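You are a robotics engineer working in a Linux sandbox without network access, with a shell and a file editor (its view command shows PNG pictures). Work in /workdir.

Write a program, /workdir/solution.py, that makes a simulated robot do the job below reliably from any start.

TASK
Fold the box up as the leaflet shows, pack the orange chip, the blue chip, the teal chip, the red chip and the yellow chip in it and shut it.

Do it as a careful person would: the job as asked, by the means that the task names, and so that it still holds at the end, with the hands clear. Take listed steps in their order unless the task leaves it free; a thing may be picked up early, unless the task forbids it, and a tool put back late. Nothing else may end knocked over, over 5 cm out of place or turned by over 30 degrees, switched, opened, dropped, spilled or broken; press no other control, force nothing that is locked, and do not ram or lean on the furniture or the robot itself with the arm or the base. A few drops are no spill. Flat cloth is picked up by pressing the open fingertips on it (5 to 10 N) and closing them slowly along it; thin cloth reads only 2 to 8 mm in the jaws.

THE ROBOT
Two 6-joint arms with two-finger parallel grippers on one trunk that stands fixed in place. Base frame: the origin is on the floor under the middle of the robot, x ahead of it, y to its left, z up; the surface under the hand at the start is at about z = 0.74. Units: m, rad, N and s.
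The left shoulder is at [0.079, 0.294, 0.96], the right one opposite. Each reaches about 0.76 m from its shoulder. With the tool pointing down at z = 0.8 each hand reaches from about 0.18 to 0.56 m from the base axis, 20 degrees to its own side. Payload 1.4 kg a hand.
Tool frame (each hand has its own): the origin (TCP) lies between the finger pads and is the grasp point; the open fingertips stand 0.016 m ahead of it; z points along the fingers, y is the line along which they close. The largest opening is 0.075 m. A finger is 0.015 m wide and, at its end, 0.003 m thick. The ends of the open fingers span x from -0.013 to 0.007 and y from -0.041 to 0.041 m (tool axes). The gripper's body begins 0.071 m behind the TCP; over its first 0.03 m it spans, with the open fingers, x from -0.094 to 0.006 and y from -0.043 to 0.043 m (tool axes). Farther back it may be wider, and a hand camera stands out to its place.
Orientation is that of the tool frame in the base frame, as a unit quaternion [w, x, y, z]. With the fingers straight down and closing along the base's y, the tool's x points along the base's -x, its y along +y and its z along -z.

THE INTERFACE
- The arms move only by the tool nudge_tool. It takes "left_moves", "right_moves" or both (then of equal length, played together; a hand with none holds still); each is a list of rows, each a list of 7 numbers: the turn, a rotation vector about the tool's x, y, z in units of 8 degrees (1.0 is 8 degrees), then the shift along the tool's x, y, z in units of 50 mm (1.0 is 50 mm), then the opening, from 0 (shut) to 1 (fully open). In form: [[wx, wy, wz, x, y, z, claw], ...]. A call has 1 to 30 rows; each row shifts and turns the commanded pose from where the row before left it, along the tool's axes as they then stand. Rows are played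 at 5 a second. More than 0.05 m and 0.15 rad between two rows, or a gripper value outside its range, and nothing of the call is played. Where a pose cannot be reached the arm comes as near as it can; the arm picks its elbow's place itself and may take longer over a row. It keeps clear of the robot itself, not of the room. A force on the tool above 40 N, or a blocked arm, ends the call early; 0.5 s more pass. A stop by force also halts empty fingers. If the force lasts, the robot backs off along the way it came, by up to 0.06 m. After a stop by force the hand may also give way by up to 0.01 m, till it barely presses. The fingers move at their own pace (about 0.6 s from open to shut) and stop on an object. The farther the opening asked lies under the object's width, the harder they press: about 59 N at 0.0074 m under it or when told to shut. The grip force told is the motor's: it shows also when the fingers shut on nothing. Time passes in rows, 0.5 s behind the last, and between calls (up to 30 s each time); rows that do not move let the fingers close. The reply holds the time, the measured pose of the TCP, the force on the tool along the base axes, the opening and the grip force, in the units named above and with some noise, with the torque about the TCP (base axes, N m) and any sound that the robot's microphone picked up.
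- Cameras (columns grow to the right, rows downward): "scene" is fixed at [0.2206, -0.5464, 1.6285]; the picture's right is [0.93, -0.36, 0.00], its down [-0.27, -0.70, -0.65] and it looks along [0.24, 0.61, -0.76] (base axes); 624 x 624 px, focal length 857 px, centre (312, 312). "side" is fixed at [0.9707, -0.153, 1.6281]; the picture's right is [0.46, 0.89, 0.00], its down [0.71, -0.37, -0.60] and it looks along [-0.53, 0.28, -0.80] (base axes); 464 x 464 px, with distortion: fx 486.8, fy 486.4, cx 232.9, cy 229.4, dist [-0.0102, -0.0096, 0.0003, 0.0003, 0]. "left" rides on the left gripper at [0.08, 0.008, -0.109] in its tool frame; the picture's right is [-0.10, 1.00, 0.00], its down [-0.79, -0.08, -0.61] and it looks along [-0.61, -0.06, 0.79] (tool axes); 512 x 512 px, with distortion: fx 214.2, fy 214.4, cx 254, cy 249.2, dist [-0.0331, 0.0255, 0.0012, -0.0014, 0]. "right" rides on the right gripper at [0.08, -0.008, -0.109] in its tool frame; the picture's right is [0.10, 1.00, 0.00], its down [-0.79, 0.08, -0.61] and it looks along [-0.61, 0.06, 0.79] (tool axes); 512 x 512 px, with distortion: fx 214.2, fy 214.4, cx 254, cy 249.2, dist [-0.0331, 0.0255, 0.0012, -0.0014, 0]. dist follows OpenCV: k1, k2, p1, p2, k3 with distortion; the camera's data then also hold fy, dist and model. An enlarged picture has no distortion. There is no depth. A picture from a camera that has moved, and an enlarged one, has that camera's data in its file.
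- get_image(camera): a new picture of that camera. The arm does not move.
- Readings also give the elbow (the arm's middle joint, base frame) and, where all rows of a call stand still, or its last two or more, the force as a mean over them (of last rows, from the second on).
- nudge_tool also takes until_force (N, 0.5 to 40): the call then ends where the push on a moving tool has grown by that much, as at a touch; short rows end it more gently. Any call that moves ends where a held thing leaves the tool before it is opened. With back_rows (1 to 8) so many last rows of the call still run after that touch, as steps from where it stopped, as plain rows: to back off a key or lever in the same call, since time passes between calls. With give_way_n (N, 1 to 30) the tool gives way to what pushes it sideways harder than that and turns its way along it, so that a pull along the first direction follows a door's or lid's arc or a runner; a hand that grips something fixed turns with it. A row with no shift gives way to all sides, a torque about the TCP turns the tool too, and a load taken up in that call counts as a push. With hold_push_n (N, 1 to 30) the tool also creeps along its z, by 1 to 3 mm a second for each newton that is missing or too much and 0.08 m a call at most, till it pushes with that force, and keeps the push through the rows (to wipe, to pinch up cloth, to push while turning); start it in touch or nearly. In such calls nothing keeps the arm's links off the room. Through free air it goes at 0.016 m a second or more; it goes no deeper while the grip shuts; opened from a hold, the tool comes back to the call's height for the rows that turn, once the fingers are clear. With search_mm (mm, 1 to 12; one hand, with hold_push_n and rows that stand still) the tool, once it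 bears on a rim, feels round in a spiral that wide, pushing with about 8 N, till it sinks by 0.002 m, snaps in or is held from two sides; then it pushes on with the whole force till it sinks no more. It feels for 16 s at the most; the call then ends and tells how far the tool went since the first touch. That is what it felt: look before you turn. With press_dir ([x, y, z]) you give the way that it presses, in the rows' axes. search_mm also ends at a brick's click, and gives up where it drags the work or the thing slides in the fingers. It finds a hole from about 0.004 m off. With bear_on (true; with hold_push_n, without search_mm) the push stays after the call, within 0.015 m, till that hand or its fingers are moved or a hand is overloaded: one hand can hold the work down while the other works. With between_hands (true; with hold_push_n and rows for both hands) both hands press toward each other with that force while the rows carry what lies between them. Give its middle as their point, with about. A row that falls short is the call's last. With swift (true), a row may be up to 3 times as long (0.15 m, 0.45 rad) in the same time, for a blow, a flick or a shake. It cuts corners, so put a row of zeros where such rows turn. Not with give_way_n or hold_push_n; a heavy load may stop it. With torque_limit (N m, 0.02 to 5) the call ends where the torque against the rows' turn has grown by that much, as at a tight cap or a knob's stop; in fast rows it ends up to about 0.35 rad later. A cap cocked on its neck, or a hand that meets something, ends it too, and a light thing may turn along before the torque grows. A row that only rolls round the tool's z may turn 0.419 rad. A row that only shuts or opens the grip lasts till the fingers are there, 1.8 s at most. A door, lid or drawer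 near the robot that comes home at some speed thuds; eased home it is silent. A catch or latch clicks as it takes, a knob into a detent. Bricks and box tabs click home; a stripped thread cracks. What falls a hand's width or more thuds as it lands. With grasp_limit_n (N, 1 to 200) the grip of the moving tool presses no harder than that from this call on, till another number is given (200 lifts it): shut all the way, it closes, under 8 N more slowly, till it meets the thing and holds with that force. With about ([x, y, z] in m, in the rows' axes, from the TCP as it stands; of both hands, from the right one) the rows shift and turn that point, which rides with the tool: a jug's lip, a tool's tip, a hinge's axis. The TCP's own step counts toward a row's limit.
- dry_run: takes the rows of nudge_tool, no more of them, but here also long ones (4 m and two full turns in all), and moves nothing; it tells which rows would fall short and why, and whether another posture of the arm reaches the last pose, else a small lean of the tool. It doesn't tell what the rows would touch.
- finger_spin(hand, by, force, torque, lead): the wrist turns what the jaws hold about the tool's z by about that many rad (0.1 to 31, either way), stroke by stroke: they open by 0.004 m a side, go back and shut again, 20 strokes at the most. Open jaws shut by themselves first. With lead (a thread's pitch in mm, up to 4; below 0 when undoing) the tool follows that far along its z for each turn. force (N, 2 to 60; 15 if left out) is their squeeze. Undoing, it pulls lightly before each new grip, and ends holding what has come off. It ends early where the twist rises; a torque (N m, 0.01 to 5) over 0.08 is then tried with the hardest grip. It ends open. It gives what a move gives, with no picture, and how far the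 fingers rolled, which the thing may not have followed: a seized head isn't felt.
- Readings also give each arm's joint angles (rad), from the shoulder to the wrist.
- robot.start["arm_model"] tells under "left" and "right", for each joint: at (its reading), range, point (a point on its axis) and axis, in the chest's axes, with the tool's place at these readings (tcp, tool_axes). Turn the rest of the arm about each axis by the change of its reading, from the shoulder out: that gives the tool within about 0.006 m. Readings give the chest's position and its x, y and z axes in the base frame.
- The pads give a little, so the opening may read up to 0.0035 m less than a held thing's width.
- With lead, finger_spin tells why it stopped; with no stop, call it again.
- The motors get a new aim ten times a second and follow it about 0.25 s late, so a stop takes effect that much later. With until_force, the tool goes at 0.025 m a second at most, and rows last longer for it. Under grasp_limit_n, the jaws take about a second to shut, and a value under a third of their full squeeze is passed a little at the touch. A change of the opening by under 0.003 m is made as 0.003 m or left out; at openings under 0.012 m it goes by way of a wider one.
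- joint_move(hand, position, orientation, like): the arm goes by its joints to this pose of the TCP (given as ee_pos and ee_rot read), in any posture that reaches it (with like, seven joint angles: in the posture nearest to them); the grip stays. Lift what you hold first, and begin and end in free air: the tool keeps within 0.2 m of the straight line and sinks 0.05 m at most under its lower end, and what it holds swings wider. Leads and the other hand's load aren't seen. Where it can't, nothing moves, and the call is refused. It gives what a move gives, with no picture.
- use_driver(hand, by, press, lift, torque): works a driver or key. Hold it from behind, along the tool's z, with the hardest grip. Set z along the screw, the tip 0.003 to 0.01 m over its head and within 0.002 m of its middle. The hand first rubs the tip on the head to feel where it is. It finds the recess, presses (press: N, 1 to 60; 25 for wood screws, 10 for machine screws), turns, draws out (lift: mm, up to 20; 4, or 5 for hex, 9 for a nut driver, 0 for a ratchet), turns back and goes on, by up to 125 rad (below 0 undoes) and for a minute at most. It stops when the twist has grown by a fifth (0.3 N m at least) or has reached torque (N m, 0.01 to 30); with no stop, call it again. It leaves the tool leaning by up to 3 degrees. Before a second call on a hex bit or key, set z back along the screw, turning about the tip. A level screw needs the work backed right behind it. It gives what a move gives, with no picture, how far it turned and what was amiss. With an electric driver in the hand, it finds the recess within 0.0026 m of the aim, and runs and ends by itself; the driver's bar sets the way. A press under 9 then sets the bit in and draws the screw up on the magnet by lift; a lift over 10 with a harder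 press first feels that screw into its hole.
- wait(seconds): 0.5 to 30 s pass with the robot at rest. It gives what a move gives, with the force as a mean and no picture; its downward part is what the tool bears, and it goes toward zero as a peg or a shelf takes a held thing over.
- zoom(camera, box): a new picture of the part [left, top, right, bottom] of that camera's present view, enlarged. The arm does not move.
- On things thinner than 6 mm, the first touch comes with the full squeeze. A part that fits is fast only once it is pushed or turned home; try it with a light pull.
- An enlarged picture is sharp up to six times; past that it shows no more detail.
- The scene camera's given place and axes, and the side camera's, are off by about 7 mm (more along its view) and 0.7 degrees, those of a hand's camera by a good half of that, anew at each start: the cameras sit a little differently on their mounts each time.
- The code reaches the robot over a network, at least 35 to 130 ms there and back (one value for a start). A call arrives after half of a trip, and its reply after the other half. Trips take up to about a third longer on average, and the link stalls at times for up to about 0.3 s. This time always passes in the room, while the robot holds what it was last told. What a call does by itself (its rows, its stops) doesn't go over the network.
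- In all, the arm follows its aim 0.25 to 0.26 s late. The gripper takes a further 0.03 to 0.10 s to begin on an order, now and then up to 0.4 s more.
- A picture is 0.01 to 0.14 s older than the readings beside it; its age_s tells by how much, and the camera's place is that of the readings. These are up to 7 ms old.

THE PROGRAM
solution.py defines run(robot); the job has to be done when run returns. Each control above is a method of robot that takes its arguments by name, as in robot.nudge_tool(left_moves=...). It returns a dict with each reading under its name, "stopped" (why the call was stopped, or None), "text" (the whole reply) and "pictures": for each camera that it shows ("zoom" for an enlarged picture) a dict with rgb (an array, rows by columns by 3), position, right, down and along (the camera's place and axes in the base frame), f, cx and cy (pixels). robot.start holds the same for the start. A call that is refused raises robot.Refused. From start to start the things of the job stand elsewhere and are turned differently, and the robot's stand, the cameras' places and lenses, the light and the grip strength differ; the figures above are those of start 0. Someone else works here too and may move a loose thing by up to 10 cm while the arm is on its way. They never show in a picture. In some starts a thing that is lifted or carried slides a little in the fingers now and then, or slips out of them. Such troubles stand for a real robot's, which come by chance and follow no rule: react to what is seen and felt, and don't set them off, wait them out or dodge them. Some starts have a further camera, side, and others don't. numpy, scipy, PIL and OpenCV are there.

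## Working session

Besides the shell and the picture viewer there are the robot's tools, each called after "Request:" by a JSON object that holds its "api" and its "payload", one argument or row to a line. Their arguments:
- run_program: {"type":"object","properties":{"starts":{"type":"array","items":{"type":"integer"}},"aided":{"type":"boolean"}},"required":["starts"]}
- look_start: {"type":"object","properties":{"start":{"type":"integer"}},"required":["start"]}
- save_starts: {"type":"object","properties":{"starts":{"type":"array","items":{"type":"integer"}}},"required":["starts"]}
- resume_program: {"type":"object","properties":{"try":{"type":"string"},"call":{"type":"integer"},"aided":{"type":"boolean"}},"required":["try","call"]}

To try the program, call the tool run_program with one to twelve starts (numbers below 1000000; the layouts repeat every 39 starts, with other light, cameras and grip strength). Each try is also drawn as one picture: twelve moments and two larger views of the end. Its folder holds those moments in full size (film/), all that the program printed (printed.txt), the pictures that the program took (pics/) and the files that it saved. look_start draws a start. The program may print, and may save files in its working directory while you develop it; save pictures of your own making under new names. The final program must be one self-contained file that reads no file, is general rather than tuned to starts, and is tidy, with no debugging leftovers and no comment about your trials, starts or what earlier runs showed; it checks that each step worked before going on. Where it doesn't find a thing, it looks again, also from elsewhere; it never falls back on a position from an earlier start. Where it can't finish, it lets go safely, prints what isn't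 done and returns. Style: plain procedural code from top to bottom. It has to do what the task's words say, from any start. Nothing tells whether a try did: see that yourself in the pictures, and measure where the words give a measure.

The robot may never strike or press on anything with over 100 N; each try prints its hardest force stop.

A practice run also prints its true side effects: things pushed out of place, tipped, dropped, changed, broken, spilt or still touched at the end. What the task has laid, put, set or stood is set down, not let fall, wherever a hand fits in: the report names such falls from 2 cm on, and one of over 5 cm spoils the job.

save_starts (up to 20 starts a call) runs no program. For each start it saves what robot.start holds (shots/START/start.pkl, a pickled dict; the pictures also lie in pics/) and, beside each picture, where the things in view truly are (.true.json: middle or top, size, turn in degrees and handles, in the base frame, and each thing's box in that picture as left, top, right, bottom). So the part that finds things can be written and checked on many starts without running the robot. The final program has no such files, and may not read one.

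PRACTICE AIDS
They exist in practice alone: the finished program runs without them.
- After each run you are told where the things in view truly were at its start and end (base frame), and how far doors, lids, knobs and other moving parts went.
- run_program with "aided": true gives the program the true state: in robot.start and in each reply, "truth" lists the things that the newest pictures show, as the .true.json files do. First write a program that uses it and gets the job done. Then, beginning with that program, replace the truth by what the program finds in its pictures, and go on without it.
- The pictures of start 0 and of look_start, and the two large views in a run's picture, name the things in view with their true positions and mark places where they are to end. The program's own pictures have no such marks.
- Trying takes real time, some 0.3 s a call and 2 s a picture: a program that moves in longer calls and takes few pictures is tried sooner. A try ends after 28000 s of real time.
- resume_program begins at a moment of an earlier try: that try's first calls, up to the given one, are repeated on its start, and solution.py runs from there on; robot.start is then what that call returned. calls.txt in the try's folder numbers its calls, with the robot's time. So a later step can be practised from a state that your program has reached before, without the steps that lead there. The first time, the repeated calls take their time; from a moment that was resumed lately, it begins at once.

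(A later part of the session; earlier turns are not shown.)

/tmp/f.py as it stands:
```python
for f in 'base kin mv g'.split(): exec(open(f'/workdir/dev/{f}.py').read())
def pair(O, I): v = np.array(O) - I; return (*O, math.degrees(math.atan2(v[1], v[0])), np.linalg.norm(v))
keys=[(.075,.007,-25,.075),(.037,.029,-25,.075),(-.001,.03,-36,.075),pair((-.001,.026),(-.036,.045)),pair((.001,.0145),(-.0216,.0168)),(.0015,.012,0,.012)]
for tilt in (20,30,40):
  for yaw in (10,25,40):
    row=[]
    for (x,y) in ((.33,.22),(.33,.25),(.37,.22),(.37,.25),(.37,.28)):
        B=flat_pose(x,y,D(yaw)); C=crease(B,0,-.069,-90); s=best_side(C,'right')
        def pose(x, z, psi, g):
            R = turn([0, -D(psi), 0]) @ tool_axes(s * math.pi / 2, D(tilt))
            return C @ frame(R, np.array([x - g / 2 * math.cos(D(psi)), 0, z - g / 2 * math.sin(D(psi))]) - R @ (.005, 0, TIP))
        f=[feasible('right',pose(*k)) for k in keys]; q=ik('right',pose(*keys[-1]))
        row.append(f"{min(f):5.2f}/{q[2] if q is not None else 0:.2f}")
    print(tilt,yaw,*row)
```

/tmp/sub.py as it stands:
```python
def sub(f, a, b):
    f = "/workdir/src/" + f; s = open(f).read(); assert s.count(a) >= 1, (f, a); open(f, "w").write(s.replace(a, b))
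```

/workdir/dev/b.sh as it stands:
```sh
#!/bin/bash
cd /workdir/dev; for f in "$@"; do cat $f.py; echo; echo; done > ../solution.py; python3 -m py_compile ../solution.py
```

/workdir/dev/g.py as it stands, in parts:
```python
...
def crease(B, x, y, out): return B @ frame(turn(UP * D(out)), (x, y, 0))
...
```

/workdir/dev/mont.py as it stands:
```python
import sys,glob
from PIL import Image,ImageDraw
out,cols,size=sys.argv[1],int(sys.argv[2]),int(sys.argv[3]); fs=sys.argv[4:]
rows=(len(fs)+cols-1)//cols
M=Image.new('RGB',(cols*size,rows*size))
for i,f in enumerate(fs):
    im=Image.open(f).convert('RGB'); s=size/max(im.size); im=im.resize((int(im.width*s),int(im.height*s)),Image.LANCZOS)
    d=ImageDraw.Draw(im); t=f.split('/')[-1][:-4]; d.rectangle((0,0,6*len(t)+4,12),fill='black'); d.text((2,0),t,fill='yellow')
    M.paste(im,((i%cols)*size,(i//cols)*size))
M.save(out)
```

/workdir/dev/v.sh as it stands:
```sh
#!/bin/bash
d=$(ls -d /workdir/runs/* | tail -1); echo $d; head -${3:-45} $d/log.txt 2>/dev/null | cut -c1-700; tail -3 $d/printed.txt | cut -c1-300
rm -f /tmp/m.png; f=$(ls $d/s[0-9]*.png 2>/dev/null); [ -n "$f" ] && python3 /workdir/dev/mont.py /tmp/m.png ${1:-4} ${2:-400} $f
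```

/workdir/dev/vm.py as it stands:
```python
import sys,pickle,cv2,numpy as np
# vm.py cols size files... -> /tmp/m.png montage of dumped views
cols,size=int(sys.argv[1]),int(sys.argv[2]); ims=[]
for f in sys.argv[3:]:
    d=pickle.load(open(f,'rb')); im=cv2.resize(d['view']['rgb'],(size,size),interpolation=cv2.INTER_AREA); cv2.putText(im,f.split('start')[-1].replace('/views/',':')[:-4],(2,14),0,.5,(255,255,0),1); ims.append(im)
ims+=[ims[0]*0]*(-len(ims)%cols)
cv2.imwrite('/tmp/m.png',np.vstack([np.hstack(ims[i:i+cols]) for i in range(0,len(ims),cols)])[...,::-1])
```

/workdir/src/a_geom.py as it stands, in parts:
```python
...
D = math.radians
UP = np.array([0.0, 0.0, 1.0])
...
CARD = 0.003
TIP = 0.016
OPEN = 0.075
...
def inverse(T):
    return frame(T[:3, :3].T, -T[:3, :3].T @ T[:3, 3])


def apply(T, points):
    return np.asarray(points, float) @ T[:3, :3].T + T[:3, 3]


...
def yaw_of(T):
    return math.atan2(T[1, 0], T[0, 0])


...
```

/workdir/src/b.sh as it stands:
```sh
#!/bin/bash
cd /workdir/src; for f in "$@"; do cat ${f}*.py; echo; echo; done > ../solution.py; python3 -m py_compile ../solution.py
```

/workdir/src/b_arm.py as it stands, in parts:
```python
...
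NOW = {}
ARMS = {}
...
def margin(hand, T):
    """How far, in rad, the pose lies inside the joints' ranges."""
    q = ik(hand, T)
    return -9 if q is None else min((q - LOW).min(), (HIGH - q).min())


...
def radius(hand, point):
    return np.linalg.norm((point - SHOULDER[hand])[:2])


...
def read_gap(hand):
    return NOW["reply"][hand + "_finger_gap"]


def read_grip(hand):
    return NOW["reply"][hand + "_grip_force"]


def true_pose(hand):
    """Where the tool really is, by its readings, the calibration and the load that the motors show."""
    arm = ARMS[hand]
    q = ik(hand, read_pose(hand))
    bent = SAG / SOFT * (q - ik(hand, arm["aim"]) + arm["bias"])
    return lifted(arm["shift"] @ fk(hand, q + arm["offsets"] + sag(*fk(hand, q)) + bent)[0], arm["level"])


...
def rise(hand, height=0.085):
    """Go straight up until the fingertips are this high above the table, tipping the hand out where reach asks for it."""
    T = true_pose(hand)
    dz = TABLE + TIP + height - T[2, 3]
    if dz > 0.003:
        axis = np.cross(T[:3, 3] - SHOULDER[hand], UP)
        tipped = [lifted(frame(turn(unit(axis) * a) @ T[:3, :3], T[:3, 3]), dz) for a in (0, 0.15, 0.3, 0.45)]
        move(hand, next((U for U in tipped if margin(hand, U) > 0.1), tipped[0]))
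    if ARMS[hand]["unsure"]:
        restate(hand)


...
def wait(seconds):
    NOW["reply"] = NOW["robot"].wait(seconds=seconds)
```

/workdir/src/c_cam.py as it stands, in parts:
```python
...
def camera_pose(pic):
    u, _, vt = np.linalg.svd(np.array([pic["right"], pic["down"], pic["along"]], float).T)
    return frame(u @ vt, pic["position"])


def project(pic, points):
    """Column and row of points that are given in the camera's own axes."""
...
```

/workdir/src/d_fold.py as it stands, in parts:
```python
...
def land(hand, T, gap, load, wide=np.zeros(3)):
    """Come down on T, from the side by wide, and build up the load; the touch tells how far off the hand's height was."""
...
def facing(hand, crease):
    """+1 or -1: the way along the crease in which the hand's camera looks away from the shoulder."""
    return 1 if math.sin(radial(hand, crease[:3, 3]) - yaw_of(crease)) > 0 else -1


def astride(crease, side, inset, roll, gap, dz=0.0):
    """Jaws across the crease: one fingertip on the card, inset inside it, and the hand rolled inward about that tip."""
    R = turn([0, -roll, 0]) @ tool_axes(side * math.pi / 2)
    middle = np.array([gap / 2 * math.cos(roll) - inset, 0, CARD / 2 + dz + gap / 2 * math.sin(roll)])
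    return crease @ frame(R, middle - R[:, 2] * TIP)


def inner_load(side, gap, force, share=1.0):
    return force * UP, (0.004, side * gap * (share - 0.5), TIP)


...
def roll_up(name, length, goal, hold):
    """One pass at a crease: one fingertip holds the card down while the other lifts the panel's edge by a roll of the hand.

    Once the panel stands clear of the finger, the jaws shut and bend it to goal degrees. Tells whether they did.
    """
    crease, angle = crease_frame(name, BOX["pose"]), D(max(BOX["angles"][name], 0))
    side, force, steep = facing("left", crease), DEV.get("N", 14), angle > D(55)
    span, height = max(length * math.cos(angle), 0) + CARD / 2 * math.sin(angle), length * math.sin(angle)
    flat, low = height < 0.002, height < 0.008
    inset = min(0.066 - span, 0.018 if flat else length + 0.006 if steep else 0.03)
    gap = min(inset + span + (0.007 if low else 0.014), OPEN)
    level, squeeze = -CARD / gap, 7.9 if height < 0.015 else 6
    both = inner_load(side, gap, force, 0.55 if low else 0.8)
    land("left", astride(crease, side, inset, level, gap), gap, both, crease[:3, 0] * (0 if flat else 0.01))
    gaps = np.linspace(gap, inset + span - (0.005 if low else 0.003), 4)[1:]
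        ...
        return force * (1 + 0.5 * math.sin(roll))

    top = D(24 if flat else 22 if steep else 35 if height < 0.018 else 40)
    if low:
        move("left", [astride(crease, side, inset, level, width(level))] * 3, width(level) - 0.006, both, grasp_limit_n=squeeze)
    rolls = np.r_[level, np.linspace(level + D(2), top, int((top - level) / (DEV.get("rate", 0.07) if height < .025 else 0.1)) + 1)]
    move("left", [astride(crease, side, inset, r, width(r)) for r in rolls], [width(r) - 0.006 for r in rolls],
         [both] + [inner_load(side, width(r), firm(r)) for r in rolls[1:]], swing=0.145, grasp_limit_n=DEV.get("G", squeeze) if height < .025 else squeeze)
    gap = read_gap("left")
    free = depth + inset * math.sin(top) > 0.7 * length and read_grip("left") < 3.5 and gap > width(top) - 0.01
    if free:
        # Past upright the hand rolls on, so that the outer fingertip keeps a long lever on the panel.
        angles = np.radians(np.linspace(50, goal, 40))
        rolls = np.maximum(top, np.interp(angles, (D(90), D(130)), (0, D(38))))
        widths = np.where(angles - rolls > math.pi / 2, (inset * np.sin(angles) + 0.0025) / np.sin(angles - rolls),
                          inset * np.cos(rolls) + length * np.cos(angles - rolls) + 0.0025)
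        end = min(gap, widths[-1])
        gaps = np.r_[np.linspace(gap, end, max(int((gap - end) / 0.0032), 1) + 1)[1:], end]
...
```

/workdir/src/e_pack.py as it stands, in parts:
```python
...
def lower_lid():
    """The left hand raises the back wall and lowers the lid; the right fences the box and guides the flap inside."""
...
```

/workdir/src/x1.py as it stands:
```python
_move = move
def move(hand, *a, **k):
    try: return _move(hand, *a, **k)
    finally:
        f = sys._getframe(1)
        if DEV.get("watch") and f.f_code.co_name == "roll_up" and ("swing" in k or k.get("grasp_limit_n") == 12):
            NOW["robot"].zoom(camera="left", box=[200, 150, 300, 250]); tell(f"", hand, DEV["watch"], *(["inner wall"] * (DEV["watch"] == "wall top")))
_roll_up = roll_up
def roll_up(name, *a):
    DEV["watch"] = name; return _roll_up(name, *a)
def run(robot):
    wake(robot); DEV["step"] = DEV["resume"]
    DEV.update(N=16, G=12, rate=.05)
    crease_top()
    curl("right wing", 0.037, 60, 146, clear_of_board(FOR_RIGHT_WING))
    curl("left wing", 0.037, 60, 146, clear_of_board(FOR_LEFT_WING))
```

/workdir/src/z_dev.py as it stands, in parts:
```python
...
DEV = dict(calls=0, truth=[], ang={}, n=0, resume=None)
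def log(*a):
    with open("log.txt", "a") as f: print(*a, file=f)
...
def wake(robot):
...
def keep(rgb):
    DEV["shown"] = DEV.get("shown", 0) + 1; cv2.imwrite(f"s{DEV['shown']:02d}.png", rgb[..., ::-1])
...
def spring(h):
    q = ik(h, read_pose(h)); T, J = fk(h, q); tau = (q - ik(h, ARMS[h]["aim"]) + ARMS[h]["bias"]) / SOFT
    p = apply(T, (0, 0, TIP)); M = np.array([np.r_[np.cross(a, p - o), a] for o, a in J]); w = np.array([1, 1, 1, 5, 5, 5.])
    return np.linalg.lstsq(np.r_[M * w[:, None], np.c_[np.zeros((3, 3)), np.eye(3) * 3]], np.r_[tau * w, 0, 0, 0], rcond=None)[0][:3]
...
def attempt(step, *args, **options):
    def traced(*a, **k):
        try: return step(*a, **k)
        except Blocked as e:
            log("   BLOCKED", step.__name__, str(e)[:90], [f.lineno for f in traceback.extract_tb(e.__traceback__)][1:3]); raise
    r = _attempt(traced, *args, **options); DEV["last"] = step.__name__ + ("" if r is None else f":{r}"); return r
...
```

Request:
{"api": "resume_program", "payload": {
  "try": "088_start29",
  "call": 368,
  "aided": true
}}

```text
start 29: the program ran to its end; ended at 1157 s after 281 calls; force stops 0; side effects: none; picture: runs/091_start29/film.png
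truly, at the start (base frame, m): box middle [0.383, 0.213, 0.741], turned 169.0 degrees; orange chip middle [0.279, -0.145, 0.757], turned -83.0 degrees; box inside top [0.383, 0.211, 0.743], turned 169.0 degrees; blue chip middle [0.329, -0.231, 0.757], turned -88.0 degrees; teal chip middle [0.367, -0.139, 0.757], turned -86.0 degrees; red chip middle [0.417, -0.225, 0.757], turned -82.0 degrees; yellow chip middle [0.455, -0.132, 0.757], turned -89.0 degrees; chip board middle [0.37, -0.183, 0.744], turned -86.0 degrees; box back wall middle [0.365, 0.123, 0.741], turned to -0.0 degrees (shut 90.0, open 0.0); box right back ear middle [0.249, 0.147, 0.741], turned to 0.0 degrees (shut 90.0, open 0.0); box right lid wing middle [0.241, 0.056, 0.741], turned to 0.0 degrees (shut 90.0, open 0.0); box lid middle [0.348, 0.038, 0.741], turned to 0.0 degrees (shut 90.0, open 0.0); box right side middle [0.266, 0.236, 0.741], turned to 0.0 degrees (shut 90.0, open 0.0); box lid flap middle [0.332, -0.043, 0.741], turned to 0.0 degrees (shut 90.0, open 0.0); box left back ear middle [0.482, 0.1, 0.741], turned to 0.0 degrees (shut 90.0, open 0.0); box left lid wing middle [0.454, 0.014, 0.741], turned to 0.0 degrees (shut 90.0, open 0.0)
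truly, at the end (base frame, m): box middle [0.338, 0.246, 0.742], turned -26.0 degrees; orange chip middle [0.279, -0.145, 0.757], turned -83.0 degrees; box inside top [0.338, 0.248, 0.743], turned -26.0 degrees; blue chip middle [0.329, -0.231, 0.757], turned -88.0 degrees; teal chip middle [0.367, -0.139, 0.757], turned -86.0 degrees; red chip middle [0.417, -0.225, 0.757], turned -82.0 degrees; yellow chip middle [0.455, -0.132, 0.757], turned -89.0 degrees; box left back ear middle [0.301, 0.342, 0.768], turned to 79.6 degrees (shut 90.0, open 0.0); box left lid wing middle [0.329, 0.451, 0.758], turned to 73.0 degrees (shut 90.0, open 0.0); box back wall middle [0.378, 0.329, 0.742], turned to -0.1 degrees (shut 90.0, open 0.0); box left side middle [0.248, 0.29, 0.764], turned to 81.1 degrees (shut 90.0, open 0.0); box lid middle [0.415, 0.407, 0.741], turned to 0.1 degrees (shut 90.0, open 0.0); chip board middle [0.37, -0.183, 0.744], turned -86.0 degrees; box right back ear middle [0.436, 0.275, 0.768], turned to 81.7 degrees (shut 90.0, open 0.0); yellow cloth middle [0.511, -0.359, 0.757], its own corners [[0.499, -0.377, 0.754], [0.387, -0.355, 0.749], [0.551, -0.299, 0.741], [0.626, -0.405, 0.741]], 28% lying open; box right lid wing middle [0.503, 0.367, 0.758], turned to 76.5 degrees (shut 90.0, open 0.0)
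truly, parts that move: box back wall turns from 90 (shut) to 0 (open) degrees: -0 at the start, -0.2 to 0.1 on the way, -0.1 at the end; box right back ear turns from 90 (shut) to 0 (open) degrees: 0 at the start, 0 to 82.9 on the way, 81.7 at the end; box right lid wing turns from 90 (shut) to 0 (open) degrees: 0 at the start, 0 to 129 on the way, 76.5 at the end; box lid turns from 90 (shut) to 0 (open) degrees: 0 at the start, 0 to 0.1 on the way, 0.1 at the end; box right side turns from 90 (shut) to 0 (open) degrees: 0 at the start, 0 to 92.5 on the way, 78.9 at the end; box lid flap turns from 90 (shut) to 0 (open) degrees: 0 at the start, 0 to 0.7 on the way, 0.7 at the end; box left back ear turns from 90 (shut) to 0 (open) degrees: 0 at the start, 0 to 80.9 on the way, 79.6 at the end; box left lid wing turns from 90 (shut) to 0 (open) degrees: 0 at the start, 0 to 123.1 on the way, 73 at the end
```

```bash
cd /workdir; dev/v.sh 4 400 90 | cut -c1-200
```

```text
/workdir/runs/091_start29
resume dt 0.10000000000002274
    I [-8.3 -8.2  1.5] O [43.1 25.3] psi 25 F [ 3. -1. 16.] box [394. 279.] 23 G 4 g56.7 21.3 14.4 
381 roll_up:False ['wall top 4'] at [0.398 0.282] 19 moved [4. 1.]  
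    I [-5.4 -8.1  3.5] O [35.9 32.9] psi 35 F [ 3. -2. 16.] box [399. 287.] 26 G 0 g50.7 4.9 -1.0 
393 roll_up:False ['wall top 5'] at [0.404 0.291] 19 moved [9. 7.]  
    I [-6.4 -7.9 -0.3] O [35.3 28.5] psi 35 F [ 3. -1. 17.] box [407. 297.] 30 G 0 g50.7 8.0 -1.0 
405 roll_up:False ['wall top 8'] at [0.413 0.298] 17 moved [11.  4.]  
    I [-1.4 -3.4  4.3] O [39.1 33.8] psi 36 F [ 1. -1. 18.] box [416. 307.] 28 G 0 g50.1 9.7 -0.4 
417 roll_up:False ['wall top 10'] at [0.42  0.312] 14 moved [11. 11.]  
427 carry [] at [0.403 0.276] 21 moved [ 1. -5.]  
    I [-6.  -6.9  4.6] O [35.5 35.8] psi 37 F [ 6. -2. 14.] box [404. 279.] 22 G 0 g51.9 11.2 -0.8 
438 roll_up:False ['wall top 11'] at [0.409 0.286] 20 moved [9. 7.]  
    I [ -5.3 -10.3   3.4] O [34.2 33.3] psi 37 F [ 3. -1. 18.] box [410. 290.] 28 G 0 g49.5 13.9 -0.7 
449 roll_up:False ['wall top 14'] at [0.416 0.296] 19 moved [10.  7.]  
    I [-3.8 -4.2  4.5] O [36.  33.3] psi 36 F [ 3. -1. 19.] box [418. 302.] 28 G 0 g49.2 36.8 10.5 
460 roll_up:False ['wall top 15'] at [0.422 0.306] 18 moved [9. 8.]  
470 carry [] at [0.403 0.278] 21 moved [ 2. -3.]  
    I [-4.4 -4.6  4.1] O [35.9 33.7] psi 36 F [ 5. -2. 17.] box [404. 283.] 28 G 0 g50.1 38.1 10.1 
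481 roll_up:False ['wall top 17'] at [0.407 0.285] 20 moved [6. 5.]  
    I [-3.1 -4.5  4.4] O [36.3 32.4] psi 35 F [ 2. -1. 17.] box [413. 298.] 24 G 0 g48.3 45.0 11.3 tilt1
492 roll_up:False ['wall top 19'] at [0.417 0.3  ] 17 moved [15. 11.]  
    I [-2.7 -3.4  5.1] O [34.6 32.4] psi 36 F [ 4. -1. 19.] box [419. 308.] 29 G 0 g46.2 43.6 9.1 
503 roll_up:False ['wall top 20'] at [0.423 0.313] 15 moved [10. 11.]  
513 carry [] at [0.402 0.279] 22  
    I [-4.8 -3.2  3.9] O [33.4 31.4] psi 36 F [ 4. -1. 16.] box [404. 290.] 29 G 0 g47.1 49.9 10.9 
524 roll_up:False ['wall top 22'] at [0.409 0.296] 19 moved [13. 13.]  
    I [ 0.2 -8.8  6.4] O [32.3 35.9] psi 43 F [ 6. -2. 18.] box [413. 307.] 27 G 0 g43.5 46.6 6.8 
    I [-0.3 -9.1  5.9] O [12.6 18.4] psi 44 F [ 7. -2. 17.] box [414. 307.] 29 G 0 g18.0 24.6 0.4 
538 roll_up:True ['wall top 25'] at [0.421 0.31 ] 17 moved [16.  9.]  
548 carry [] at [0.401 0.28 ] 21  
    I [-19.   -5.5   2.1] O [11.3 28. ] psi 41 F [ 3.  1. 15.] box [402. 279.] 21 G 0 g39.9 89.6 11.6 
    I [-18.3  -6.8   1.9] O [-5.5 13.6] psi 42 F [ 5.  0. 15.] box [402. 279.] 20 G 0 g17.4 118.1 10.1 
562 roll_up:True ['wall top 70'] at [0.403 0.28 ] 22  
572 carry [] at [0.352 0.229] 17  
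    I [-16.7  -2.4   0.6] O [27.3 20.5] psi 24 F [ 2.  1. 14.] box [355. 229.] 23 G 9 g48.3 39.4 
583 roll_up:False ['right wing 14'] at [0.355 0.229] 17  
    I [-15.3  -1.3   2.5] O [18.4 27. ] psi 36 F [ 8. -1.  7.] box [351. 227.] 14 G 2 g41.7 70.2 
    I [0.3 0.1 4.4] O [24.7 25.6] psi 41 F [ 5.  0. 16.] box [344. 222.] 14 G 10 g32.4 59.4 
597 roll_up:True ['right wing 33'] at [0.344 0.222] 20 moved [-13.  -3.]  
    I [-29.4  -5.3   1.3] O [-2.2 24. ] psi 40 F [-1.  3. 21.] box [345. 223.] 23 G 0 g35.4 106.8 
    I [-27.   -5.1   2.5] O [-11.2  16.3] psi 41 F [ 1.  1. 19.] box [345. 223.] 22 G 0 g21.0 128.9 
612 roll_up:True ['right wing 77'] at [0.347 0.223] 20 moved [ 3. -0.]  
622 carry [] at [0.342 0.245] -26 moved [-7. -4.]  
    I [-13.1   7.3   2.2] O [30.8 22.4] psi 25 F [-1. -0. 20.] box [340. 246.] 28 G 9 g48.3 39.3 
635 roll_up:False ['left wing 15'] at [0.339 0.246] -26 moved [-3. -0.]  
    I [-20.9   5.9   3.7] O [13.5 29. ] psi 36 F [-0. -0. 20.] box [338. 246.] 27 G 0 g42.6 88.5 
    I [-18.8   7.5   5.1] O [-2.2 19. ] psi 40 F [ 1. -0. 22.] box [338. 246.] 26 G 0 g21.6 123.0 
649 roll_up:True ['left wing 73'] at [0.338 0.246] -26  
```

```bash
cd /workdir/src; python3 - <<'EOF'
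s=open('d_fold.py').read()
a=s.index('    side, force, steep = facing'); b=s.index('    gap = read_gap("left")\n    free')
s=s[:a]+'''    side, steep = facing("left", crease), angle > D(55)
    # Near the shoulder the joints' friction swells the force reading, which leaves less room under its limit.
    force = 14 if steep else np.interp(radius("left", crease[:3, 3]), (0.3, 0.38), (15, 21))
    span, height = max(length * math.cos(angle), 0) + CARD / 2 * math.sin(angle), length * math.sin(angle)
    flat, low = height < 0.002, height < 0.008
    inset = min(0.067 - span, 0.02 if flat else length + 0.006 if steep else 0.03)
    gap = min(inset + span + (0.007 if low else 0.014), OPEN)
    level, squeeze = -CARD / gap, force / 2 if height < 0.015 else 6
    both = inner_load(side, gap, force, 0.75 if low else 0.85)
    land("left", astride(crease, side, inset, level, gap), gap, both, crease[:3, 0] * (0 if flat else 0.01))
    gaps = np.linspace(gap, inset + span - 0.004, 4)[[1, 2, 3, 3, 3]]
    move("left", [astride(crease, side, inset, level, max(g, inset + span)) for g in gaps], gaps, both, grasp_limit_n=min(squeeze, 7.9))
    inset = np.clip(read_gap("left") - span, inset - 0.006, inset)
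    depth = height - (span + inset) * math.sin(level)

    def width(roll):
        return inset * math.cos(roll) + math.sqrt(max(length ** 2 - (depth + inset * math.sin(roll)) ** 2, (0.6 * length) ** 2))

    def firm(roll):
        return force + 5 * math.sin(roll)

    top = D(28 if flat else 22 if steep else 35 if height < 0.018 else 40)
    if low and read_grip("left") < 4:
        move("left", [astride(crease, side, inset, level, width(level))] * 3, width(level) - 0.006, both)
        inset = read_gap("left") - span
    rolls = np.r_[level, np.linspace(level + D(2), top, int((top - level) / (0.06 if low else 0.1)) + 1)]
    move("left", [astride(crease, side, inset, r, width(r)) for r in rolls], [width(r) - 0.006 for r in rolls],
         [both] + [inner_load(side, width(r), firm(r)) for r in rolls[1:]], swing=0.145, grasp_limit_n=squeeze)
'''+s[b:]
open('d_fold.py','w').write(s)
EOF
sed -i 's/    DEV.update(N=16, G=12, rate=.05)//; s/("swing" in k or k.get("grasp_limit_n") == 12)/("swing" in k or DEV["ang"][DEV["watch"]] < 20)/' x1.py; ./b.sh a_ b_ c_cam d_ e_ y_truth z_ x1
```

```text
(no output)
```

Request:
{"api": "resume_program", "payload": {
  "try": "088_start29",
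  "call": 368,
  "aided": true
}}

```text
start 29: the program ran to its end; ended at 986 s after 191 calls; force stops 2, the hardest at 41 N; side effects: none; picture: runs/092_start29/film.png
truly, at the start (base frame, m): box middle [0.383, 0.213, 0.741], turned 169.0 degrees; orange chip middle [0.279, -0.145, 0.757], turned -83.0 degrees; box inside top [0.383, 0.211, 0.743], turned 169.0 degrees; blue chip middle [0.329, -0.231, 0.757], turned -88.0 degrees; teal chip middle [0.367, -0.139, 0.757], turned -86.0 degrees; red chip middle [0.417, -0.225, 0.757], turned -82.0 degrees; yellow chip middle [0.455, -0.132, 0.757], turned -89.0 degrees; chip board middle [0.37, -0.183, 0.744], turned -86.0 degrees; box back wall middle [0.365, 0.123, 0.741], turned to -0.0 degrees (shut 90.0, open 0.0); box right back ear middle [0.249, 0.147, 0.741], turned to 0.0 degrees (shut 90.0, open 0.0); box right lid wing middle [0.241, 0.056, 0.741], turned to 0.0 degrees (shut 90.0, open 0.0); box lid middle [0.348, 0.038, 0.741], turned to 0.0 degrees (shut 90.0, open 0.0); box right side middle [0.266, 0.236, 0.741], turned to 0.0 degrees (shut 90.0, open 0.0); box lid flap middle [0.332, -0.043, 0.741], turned to 0.0 degrees (shut 90.0, open 0.0); box left back ear middle [0.482, 0.1, 0.741], turned to 0.0 degrees (shut 90.0, open 0.0); box left lid wing middle [0.454, 0.014, 0.741], turned to 0.0 degrees (shut 90.0, open 0.0)
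truly, at the end (base frame, m): box middle [0.336, 0.247, 0.742], turned -26.0 degrees; orange chip middle [0.279, -0.145, 0.757], turned -83.0 degrees; box inside top [0.336, 0.249, 0.743], turned -26.0 degrees; blue chip middle [0.329, -0.231, 0.757], turned -88.0 degrees; teal chip middle [0.367, -0.139, 0.757], turned -86.0 degrees; red chip middle [0.417, -0.225, 0.757], turned -82.0 degrees; yellow chip middle [0.455, -0.132, 0.757], turned -89.0 degrees; box left back ear middle [0.298, 0.343, 0.767], turned to 80.4 degrees (shut 90.0, open 0.0); box left lid wing middle [0.327, 0.452, 0.758], turned to 75.4 degrees (shut 90.0, open 0.0); box back wall middle [0.375, 0.33, 0.742], turned to -0.1 degrees (shut 90.0, open 0.0); box left side middle [0.246, 0.29, 0.764], turned to 81.6 degrees (shut 90.0, open 0.0); box lid middle [0.413, 0.408, 0.742], turned to 0.0 degrees (shut 90.0, open 0.0); box right back ear middle [0.435, 0.276, 0.769], turned to 82.4 degrees (shut 90.0, open 0.0); chip board middle [0.37, -0.183, 0.744], turned -86.0 degrees; yellow cloth middle [0.511, -0.359, 0.757], its own corners [[0.499, -0.377, 0.754], [0.387, -0.355, 0.749], [0.551, -0.299, 0.741], [0.626, -0.405, 0.741]], 28% lying open; box right lid wing middle [0.5, 0.369, 0.758], turned to 76.8 degrees (shut 90.0, open 0.0)
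truly, parts that move: box back wall turns from 90 (shut) to 0 (open) degrees: -0 at the start, -0.2 to 0.1 on the way, -0.1 at the end; box right back ear turns from 90 (shut) to 0 (open) degrees: 0 at the start, 0 to 82.9 on the way, 82.4 at the end; box right lid wing turns from 90 (shut) to 0 (open) degrees: 0 at the start, 0 to 129.6 on the way, 76.8 at the end; box lid turns from 90 (shut) to 0 (open) degrees: 0 at the start, 0 to 0.2 on the way, 0 at the end; box right side turns from 90 (shut) to 0 (open) degrees: 0 at the start, 0 to 92 on the way, 76.4 at the end; box lid flap turns from 90 (shut) to 0 (open) degrees: 0 at the start, 0 to 0.5 on the way, 0.5 at the end; box left back ear turns from 90 (shut) to 0 (open) degrees: 0 at the start, 0 to 80.9 on the way, 80.4 at the end; box left lid wing turns from 90 (shut) to 0 (open) degrees: 0 at the start, 0 to 129.7 on the way, 75.4 at the end
```

```bash
cd /workdir; dev/v.sh 4 400 90 | cut -c1-200
```

```text
/workdir/runs/092_start29
resume dt 0.10000000000002274
    I [-22.9 -10.    1.4] O [46.9 -1.6] psi -2 F [-0. -1. 23.] box [394. 279.] 31 G 9 g69.9 0.8 0.0 
    I [-13.6 -12.4   0.2] O [38.1 28.1] psi 28 F [ 4. -1. 18.] box [394. 279.] 29 G 0 g58.8 26.5 16.0 
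382 roll_up:False ['wall top 7'] at [0.399 0.28 ] 20 moved [ 5. -2.]  
    I [-16.3  -2.5  -0.1] O [48.1 -2.2] psi -2 F [-0. -1. 18.] box [399. 279.] 24 G 12 g64.5 7.0 0.9 
    I [-7.2 -8.5  1.9] O [35.4 33.1] psi 36 F [ 6. -1. 15.] box [400. 281.] 24 G 0 g52.8 7.4 1.0 
396 roll_up:False ['wall top 7'] at [0.404 0.286] 20 moved [7. 4.]  
    I [-21.9  -4.7  -0.8] O [47.1 -3.4] psi -2 F [-0. -0. 19.] box [404. 285.] 26 G 7 g69.0 7.6 1.2 
    I [-10.3  -3.2   0.9] O [32.7 33.5] psi 37 F [ 3.  1. 17.] box [403. 288.] 22 G 6 g54.0 44.1 14.9 
408 roll_up:False ['wall top 18'] at [0.403 0.289] 21 moved [0. 3.]  
    I [-19.7  -5.6  -0.7] O [44.8 -2.6] psi -2 F [-1. -0. 20.] box [403. 289.] 26 G 14 g64.5 18.6 3.2 
    I [-11.8  -3.9   1.2] O [27.3 30.5] psi 37 F [ 3.  1. 17.] box [403. 289.] 19 G 6 g48.9 57.0 16.6 
420 roll_up:False ['wall top 24'] at [0.403 0.291] 21  
    I [-15.3  -3.9   0.9] O [16.4 28.1] psi 41 F [ 3.  0. 19.] box [403. 291.] 24 G 0 g41.7 79.7 15.4 
433 roll_up:True ['wall top 68'] at [0.405 0.291] 21  
443 carry [] at [0.353 0.229] 17 moved [3. 0.]  
   > 449 stopped in row 2 (left hand): the force on the tool passed its limit a
    I [-21.   -2.2   1.9] O [40.4 -0.8] psi -3 F [ 1. -1. -5.] box [354. 229.] 14 G 4 g61.5 0.5 
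   BLOCKED roll_up stopped in row 2 (left hand): the force on the tool passed its limit at 40 N (the readings [1235, 673]
   sync 453 left was off [ 0.3 -0.2  0.2  1.  -2.1  7.3] 
457 roll_up ['right wing 0'] at [0.353 0.228] 18  
    I [-21.1  -4.6   0.3] O [32.2 -2.7] psi -3 F [-0. -1. 15.] box [353. 227.] 28 G 7 g53.4 0.5 
    I [-21.1  -6.8  -0.8] O [18.5 19.2] psi 27 F [ 1. -1. 15.] box [353. 228.] 33 G 0 g44.4 13.1 
471 roll_up:False ['right wing 13'] at [0.357 0.229] 17 moved [ 4. -0.]  
    I [-27.3  -4.4   1.6] O [35.  -1.2] psi -3 F [-0. -2. 14.] box [357. 229.] 22 G 1 g62.4 13.1 
    I [-21.8  -4.7   2.6] O [16.9 29.9] psi 35 F [ 3. -2. 17.] box [357. 228.] 23 G 4 g47.4 70.5 
484 roll_up:False ['right wing 34'] at [0.357 0.228] 18  
   > 490 stopped in row 9 (left hand): the force on the tool passed its limit a
    I [-14.9  -4.5   2.7] O [14.3 24.6] psi 37 F [ 4. -1. -4.] box [356. 225.] 4 G 0 g36.6 79.7 
   BLOCKED roll_up stopped in row 9 (left hand): the force on the tool passed its limit at 41 N (the readings [1235, 688]
   sync 494 left was off [-2.3 -0.1  0.2  2.2  6.8  4.7] 
498 roll_up ['right wing 49'] at [0.354 0.22 ] 22 moved [-5. -7.]  
    I [-28.7  -5.2   2.9] O [-2.8 24.3] psi 39 F [-4.  1. 26.] box [354. 221.] 20 G 0 g33.6 108.7 
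512 roll_up:True ['right wing 77'] at [0.357 0.222] 21 moved [4. 1.]  
522 carry [] at [0.342 0.248] -26 moved [-8. -1.]  
    I [-16.8   5.4   0.5] O [41.7 -1.3] psi -2 F [ 1. -1. 18.] box [341. 249.] 26 G 5 g58.5 1.0 
    I [-12.4   6.9   3.5] O [27.3 26. ] psi 30 F [-1. -0. 19.] box [340. 249.] 24 G 2 g45.6 42.2 
533 roll_up:False ['left wing 18'] at [0.34  0.249] -26  
    I [-28.4   3.3   1.2] O [41.5 -0.7] psi -2 F [-0. -1. 17.] box [339. 249.] 26 G 5 g69.9 18.0 
    I [-23.3   4.9   6.3] O [13.  33.4] psi 37 F [-0. -1. 20.] box [338. 250.] 18 G 4 g45.3 80.5 
546 roll_up:False ['left wing 38'] at [0.338 0.248] -26  
    I [-26.1   3.9   5.4] O [ 2.7 30.3] psi 41 F [-2. -0. 21.] box [337. 248.] 28 G 0 g38.1 105.0 
559 roll_up:True ['left wing 75'] at [0.336 0.247] -26  
```

```bash
cd /workdir/src; python3 - <<'EOF'
exec(open('/tmp/sub.py').read())
sub("d_fold.py", '''    gaps = np.linspace(gap, inset + span - 0.004, 4)[[1, 2, 3, 3, 3]]''', '''    # Near the shoulder the joints' friction swells the force reading, which leaves less room under its limit.
    force = max(force - max(np.linalg.norm(NOW["reply"]["left_contact_force"]) - 27, 0), 12)
    squeeze, both = force / 2 if height < 0.015 else 6, (force * UP, both[1])
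    gaps = np.linspace(gap, inset + span - 0.004, 4)[[1, 2, 3, 3, 3]]''')
sub("d_fold.py", '''    # Near the shoulder the joints' friction swells the force reading, which leaves less room under its limit.
    force = 14 if steep else np.interp(radius("left", crease[:3, 3]), (0.3, 0.38), (15, 21))''', '''    force = 14 if steep or angle > D(28) else np.interp(radius("left", crease[:3, 3]), (0.32, 0.39), (15, 21))''')
sub("d_fold.py", '''    level, squeeze = -CARD / gap, force / 2 if height < 0.015 else 6
''', '''    level = -CARD / gap
''')
sub("b_arm.py", '''        move(hand, next((U for U in tipped if margin(hand, U) > 0.1), tipped[0]))
''', '''        move(hand, max(tipped, key=lambda U: min(margin(hand, U), 0.12, margin(hand, T))))
''')
EOF
cd ../runs; sed -n '1002,1030p' 088_start29/calls.txt | tr '\n' ';' | cut -c1-900; ls 088_start29/film; python3 ../dev/vm.py 4 400 088_start29/views/{1002,1028,1053,1081}.pkl
```

```text
1002 1724.0 s zoom;1003 1725.6 s nudge_tool;1004 1726.7 s nudge_tool;1005 1727.5 s nudge_tool;1006 1730.3 s nudge_tool;1007 1731.4 s nudge_tool;1008 1733.6 s nudge_tool;1009 1734.9 s nudge_tool;1010 1736.4 s nudge_tool;1011 1738.0 s nudge_tool;1012 1739.0 s nudge_tool;1013 1739.9 s nudge_tool;1014 1741.3 s nudge_tool;1015 1742.5 s nudge_tool;1016 1743.6 s nudge_tool;1017 1745.0 s nudge_tool;1018 1746.4 s nudge_tool;1019 1766.9 s wait;1020 1769.1 s nudge_tool;1021 1769.8 s nudge_tool;1022 1772.4 s nudge_tool;1023 1773.2 s nudge_tool;1024 1773.2 s dry_run;1025 1775.0 s nudge_tool;1026 1775.0 s zoom;1027 1775.1 s zoom;1028 1775.2 s zoom;1029 1776.5 s nudge_tool;1030 1777.7 s nudge_tool;
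00_0s.png
01_50s.png
02_90s.png
03_153s.png
04_261s.png
05_426s.png
06_595s.png
07_819s.png
08_1025s.png
09_1261s.png
10_1498s.png
11_1837s.png
```

View /tmp/m.png

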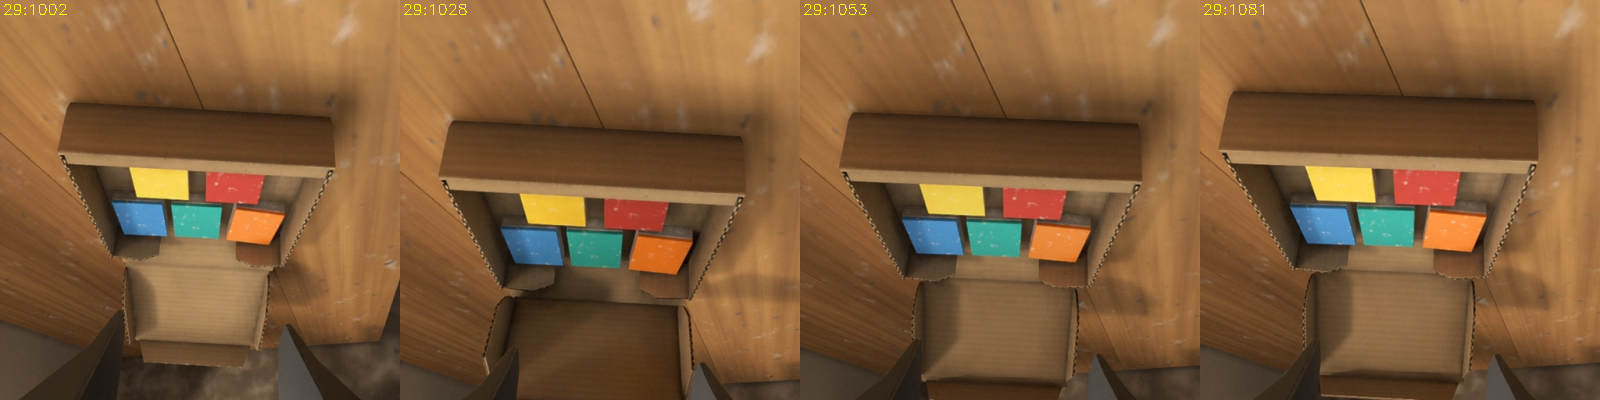

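```bash
cd /workdir/src; cat >> z_dev.py <<'EOF'
def peek(tag, names=("back wall", "lid", "flap", "right wing", "left wing"), cams=("side", "scene"), half=0.13, kept=True):
    for cam in cams:
        if cam in NOW["robot"].start["pictures"]:
            p = NOW["robot"].start["pictures"][cam]; c = apply(inverse(camera_pose(p)), apply(DEV["pose"], (0, 0.01, .04))); u, v = project(p, c); h = half * p["f"] / c[2]; n = len(p["rgb"])
            u, v = np.clip((u, v), h, n - h); rgb = NOW["robot"].zoom(camera=cam, box=[int(u - h), int(v - h), int(u + h), int(v + h)])["pictures"]["zoom"]["rgb"].copy()
            if kept: cv2.putText(rgb, str(tag), (4, 24), 0, .9, (255, 255, 0), 2); keep(rgb); kept = False
    call = DEV["calls"] - len(cams)
    log("  ", tag, *[f"{n[0]}{n.split()[-1][0]}={DEV['ang'].get(n)}" + "?" * (DEV["when"].get(n, 0) <= call) for n in names], "box", (DEV["pose"][:2, 3] * 1000).round(), round(math.degrees(yaw_of(DEV["pose"]))), f"tilt{DEV['tilt']}" if DEV["tilt"] else "",
        *[x for h in ARMS for x in (h[0], (apply(inverse(DEV["pose"]) @ true_pose(h), (0, 0, TIP)) * 1000).round(), (DEV["pose"][:3, :3].T @ spring(h)).round())])
EOF
cat > x1.py <<'EOF'
_move = move
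def move(hand, *a, **k):
    try: return _move(hand, *a, **k)
    finally:
        f = sys._getframe(1)
        if f.f_code.co_name == "lower_lid": peek(f.f_lineno - lower_lid.__code__.co_firstlineno)
def run(robot):
    wake(robot); DEV["step"] = DEV["resume"]
    attempt(lower_lid); wait(5); peek("end")
EOF
./b.sh a_ b_ c_cam d_ e_ y_truth z_ x1
```

```text
(no output)
```

Request:
{"api": "resume_program", "payload": {
  "try": "088_start29",
  "call": 1002,
  "aided": true
}}

```text
start 29: the program ran to its end; ended at 1771 s after 49 calls; force stops 2, the hardest at 45 N; side effects: chip yellow was dropped, not set down; yellow chip was let fall 5 cm into its place; picture: runs/093_start29/film.png
truly, at the start (base frame, m): box middle [0.383, 0.213, 0.741], turned 169.0 degrees; orange chip middle [0.279, -0.145, 0.757], turned -83.0 degrees; box inside top [0.383, 0.211, 0.743], turned 169.0 degrees; blue chip middle [0.329, -0.231, 0.757], turned -88.0 degrees; teal chip middle [0.367, -0.139, 0.757], turned -86.0 degrees; red chip middle [0.417, -0.225, 0.757], turned -82.0 degrees; yellow chip middle [0.455, -0.132, 0.757], turned -89.0 degrees; chip board middle [0.37, -0.183, 0.744], turned -86.0 degrees; box back wall middle [0.365, 0.123, 0.741], turned to -0.0 degrees (shut 90.0, open 0.0); box right back ear middle [0.249, 0.147, 0.741], turned to 0.0 degrees (shut 90.0, open 0.0); box right lid wing middle [0.241, 0.056, 0.741], turned to 0.0 degrees (shut 90.0, open 0.0); box lid middle [0.348, 0.038, 0.741], turned to 0.0 degrees (shut 90.0, open 0.0); box right side middle [0.266, 0.236, 0.741], turned to 0.0 degrees (shut 90.0, open 0.0); box lid flap middle [0.332, -0.043, 0.741], turned to 0.0 degrees (shut 90.0, open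 0.0); box left back ear middle [0.482, 0.1, 0.741], turned to 0.0 degrees (shut 90.0, open 0.0); box left lid wing middle [0.454, 0.014, 0.741], turned to 0.0 degrees (shut 90.0, open 0.0)
truly, at the end (base frame, m): box middle [0.365, 0.2, 0.741], turned -26.0 degrees; orange chip middle [0.328, 0.25, 0.751], turned -119.0 degrees; box inside top [0.366, 0.201, 0.743], turned -26.0 degrees; blue chip middle [0.434, 0.196, 0.751], turned -23.0 degrees; teal chip middle [0.379, 0.221, 0.751], turned -26.0 degrees; red chip middle [0.324, 0.184, 0.751], turned -26.0 degrees; yellow chip middle [0.438, -0.04, 0.748], turned -80.0 degrees; box inner wall middle [0.312, 0.088, 0.769], turned to 6.3 degrees (shut 90.0, open 0.0); box wall top middle [0.315, 0.095, 0.745], turned to 66.3 degrees (shut 90.0, open 0.0); box front wall middle [0.326, 0.117, 0.742], turned to 0.0 degrees (shut 90.0, open 0.0); box left front ear middle [0.27, 0.168, 0.768], turned to 81.7 degrees (shut 90.0, open 0.0); box right front ear middle [0.399, 0.105, 0.767], turned to 80.8 degrees (shut 90.0, open 0.0); box back wall middle [0.405, 0.282, 0.741], turned to 0.0 degrees (shut 90.0, open 0.0); box left back ear middle [0.328, 0.296, 0.768], turned to 79.4 degrees (shut 90.0, open 0.0); box right back ear middle [0.463, 0.23, 0.767], turned to 81.3 degrees (shut 90.0, open 0.0); box lid middle [0.442, 0.36, 0.742], turned to -0.0 degrees (shut 90.0, open 0.0)
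truly, parts that move: box back wall turns from 90 (shut) to 0 (open) degrees: -0 at the start, -0.4 to 0.2 on the way, 0 at the end; box right back ear turns from 90 (shut) to 0 (open) degrees: 0 at the start, 0 to 82.9 on the way, 81.3 at the end; box right lid wing turns from 90 (shut) to 0 (open) degrees: 0 at the start, -0.2 to 1.5 on the way, 0.4 at the end; box lid turns from 90 (shut) to 0 (open) degrees: 0 at the start, -0.1 to 0.1 on the way, -0 at the end; box right side turns from 90 (shut) to 0 (open) degrees: 0 at the start, 0 to 92.5 on the way, 82.6 at the end; box lid flap turns from 90 (shut) to 0 (open) degrees: 0 at the start, 0 to 4.9 on the way, 4.9 at the end; box left back ear turns from 90 (shut) to 0 (open) degrees: 0 at the start, 0 to 80.9 on the way, 79.4 at the end; box left lid wing turns from 90 (shut) to 0 (open) degrees: 0 at the start, -0.4 to 2.2 on the way, 0.3 at the end
```

```bash
cd /workdir; dev/v.sh 5 380 90 | cut -c1-200
```

```text
/workdir/runs/093_start29
resume dt -7.600000000000136
inexact resume
   sync 1003 left was off [0. 0. 0. 0. 0. 0.] 
   sync 1004 right was off [0. 0. 0. 0. 0. 0.] 
   15 bw=33.6? ll=0.7? ff=4.9? rw=88.7? lw=0.3? box [365. 200.] -26  l [-167.  277.  192.] [ 1.  0. -2.] r [ -1. -74.  33.] [-1.  1. -2.]
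   18 bw=33.6? ll=-0.0 ff=4.9 rw=88.7? lw=0.3? box [365. 200.] -26  l [  6. 266.  86.] [ 2.  2. -1.] r [ -0. -72.  34.] [-0.  2. -3.]
   20 bw=0.0 ll=-0.0? ff=4.9? rw=88.7? lw=0.3? box [365. 200.] -26  l [  1. 100. 125.] [-0. -2. -3.] r [ -0. -72.  34.] [-0.  3. -3.]
   21 bw=0.0 ll=-0.0 ff=4.9? rw=88.7? lw=0.3? box [365. 200.] -26  l [ 5. 98. 88.] [ 0. -1.  0.] r [ -0. -72.  34.] [-0.  3. -3.]
   22 bw=0.0 ll=-0.0? ff=4.9? rw=88.7? lw=0.3? box [365. 200.] -26  l [ 3. 61. 73.] [-0. -0. -1.] r [ -0. -72.  34.] [-0.  3. -3.]
   23 bw=0.0 ll=-0.0? ff=4.9? rw=88.7? lw=0.3? box [365. 200.] -26  l [ 5. 49. 52.] [-0.  1.  1.] r [ -0. -72.  34.] [-0.  3. -3.]
   24 bw=0.0 ll=-0.0? ff=4.9? rw=88.7? lw=0.3? box [365. 200.] -26  l [ 5. 48. 52.] [-0.  0.  1.] r [  1. -81.  47.] [  0.   9. -11.]
   26 bw=0.0 ll=-0.0? ff=4.9? rw=88.7? lw=0.3? box [365. 200.] -26  l [ 5. 48. 52.] [-0.  0.  1.] r [  1. -40.  68.] [-0.  1.  0.]
   28 bw=0.0 ll=-0.0? ff=4.9? rw=88.7? lw=0.3? box [365. 200.] -26  l [ 1. 49. 41.] [ 1. -1. -2.] r [  1. -40.  68.] [-0.  1. -0.]
   28 bw=0.0 ll=-0.0? ff=4.9? rw=88.7? lw=0.3? box [365. 200.] -26  l [ 1. 48. 36.] [ 1. -1. -2.] r [  1. -39.  68.] [-0.  1. -0.]
   29 bw=0.0 ll=-0.0? ff=4.9? rw=88.7? lw=0.3? box [365. 200.] -26  l [ 1. 48. 36.] [ 1. -1. -2.] r [  -1. -107.   54.] [-1.  4. -6.]
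   30 bw=0.0 ll=-0.0? ff=4.9? rw=88.7? lw=0.3? box [365. 200.] -26  l [-6. 51. 22.] [-1.  0.  2.] r [  -1. -106.   55.] [-1.  3. -5.]
   32 bw=0.0 ll=-0.0 ff=4.9? rw=88.7? lw=0.3? box [365. 200.] -26  l [  7.  85. 109.] [ 4. -2. -7.] r [  -1. -106.   56.] [-1.  2. -3.]
   end bw=0.0 ll=-0.0 ff=4.9? rw=88.7? lw=0.3? box [365. 200.] -26  l [  6.  85. 110.] [ 3. -1. -6.] r [  -1. -106.   57.] [-1.  2. -3.]
```

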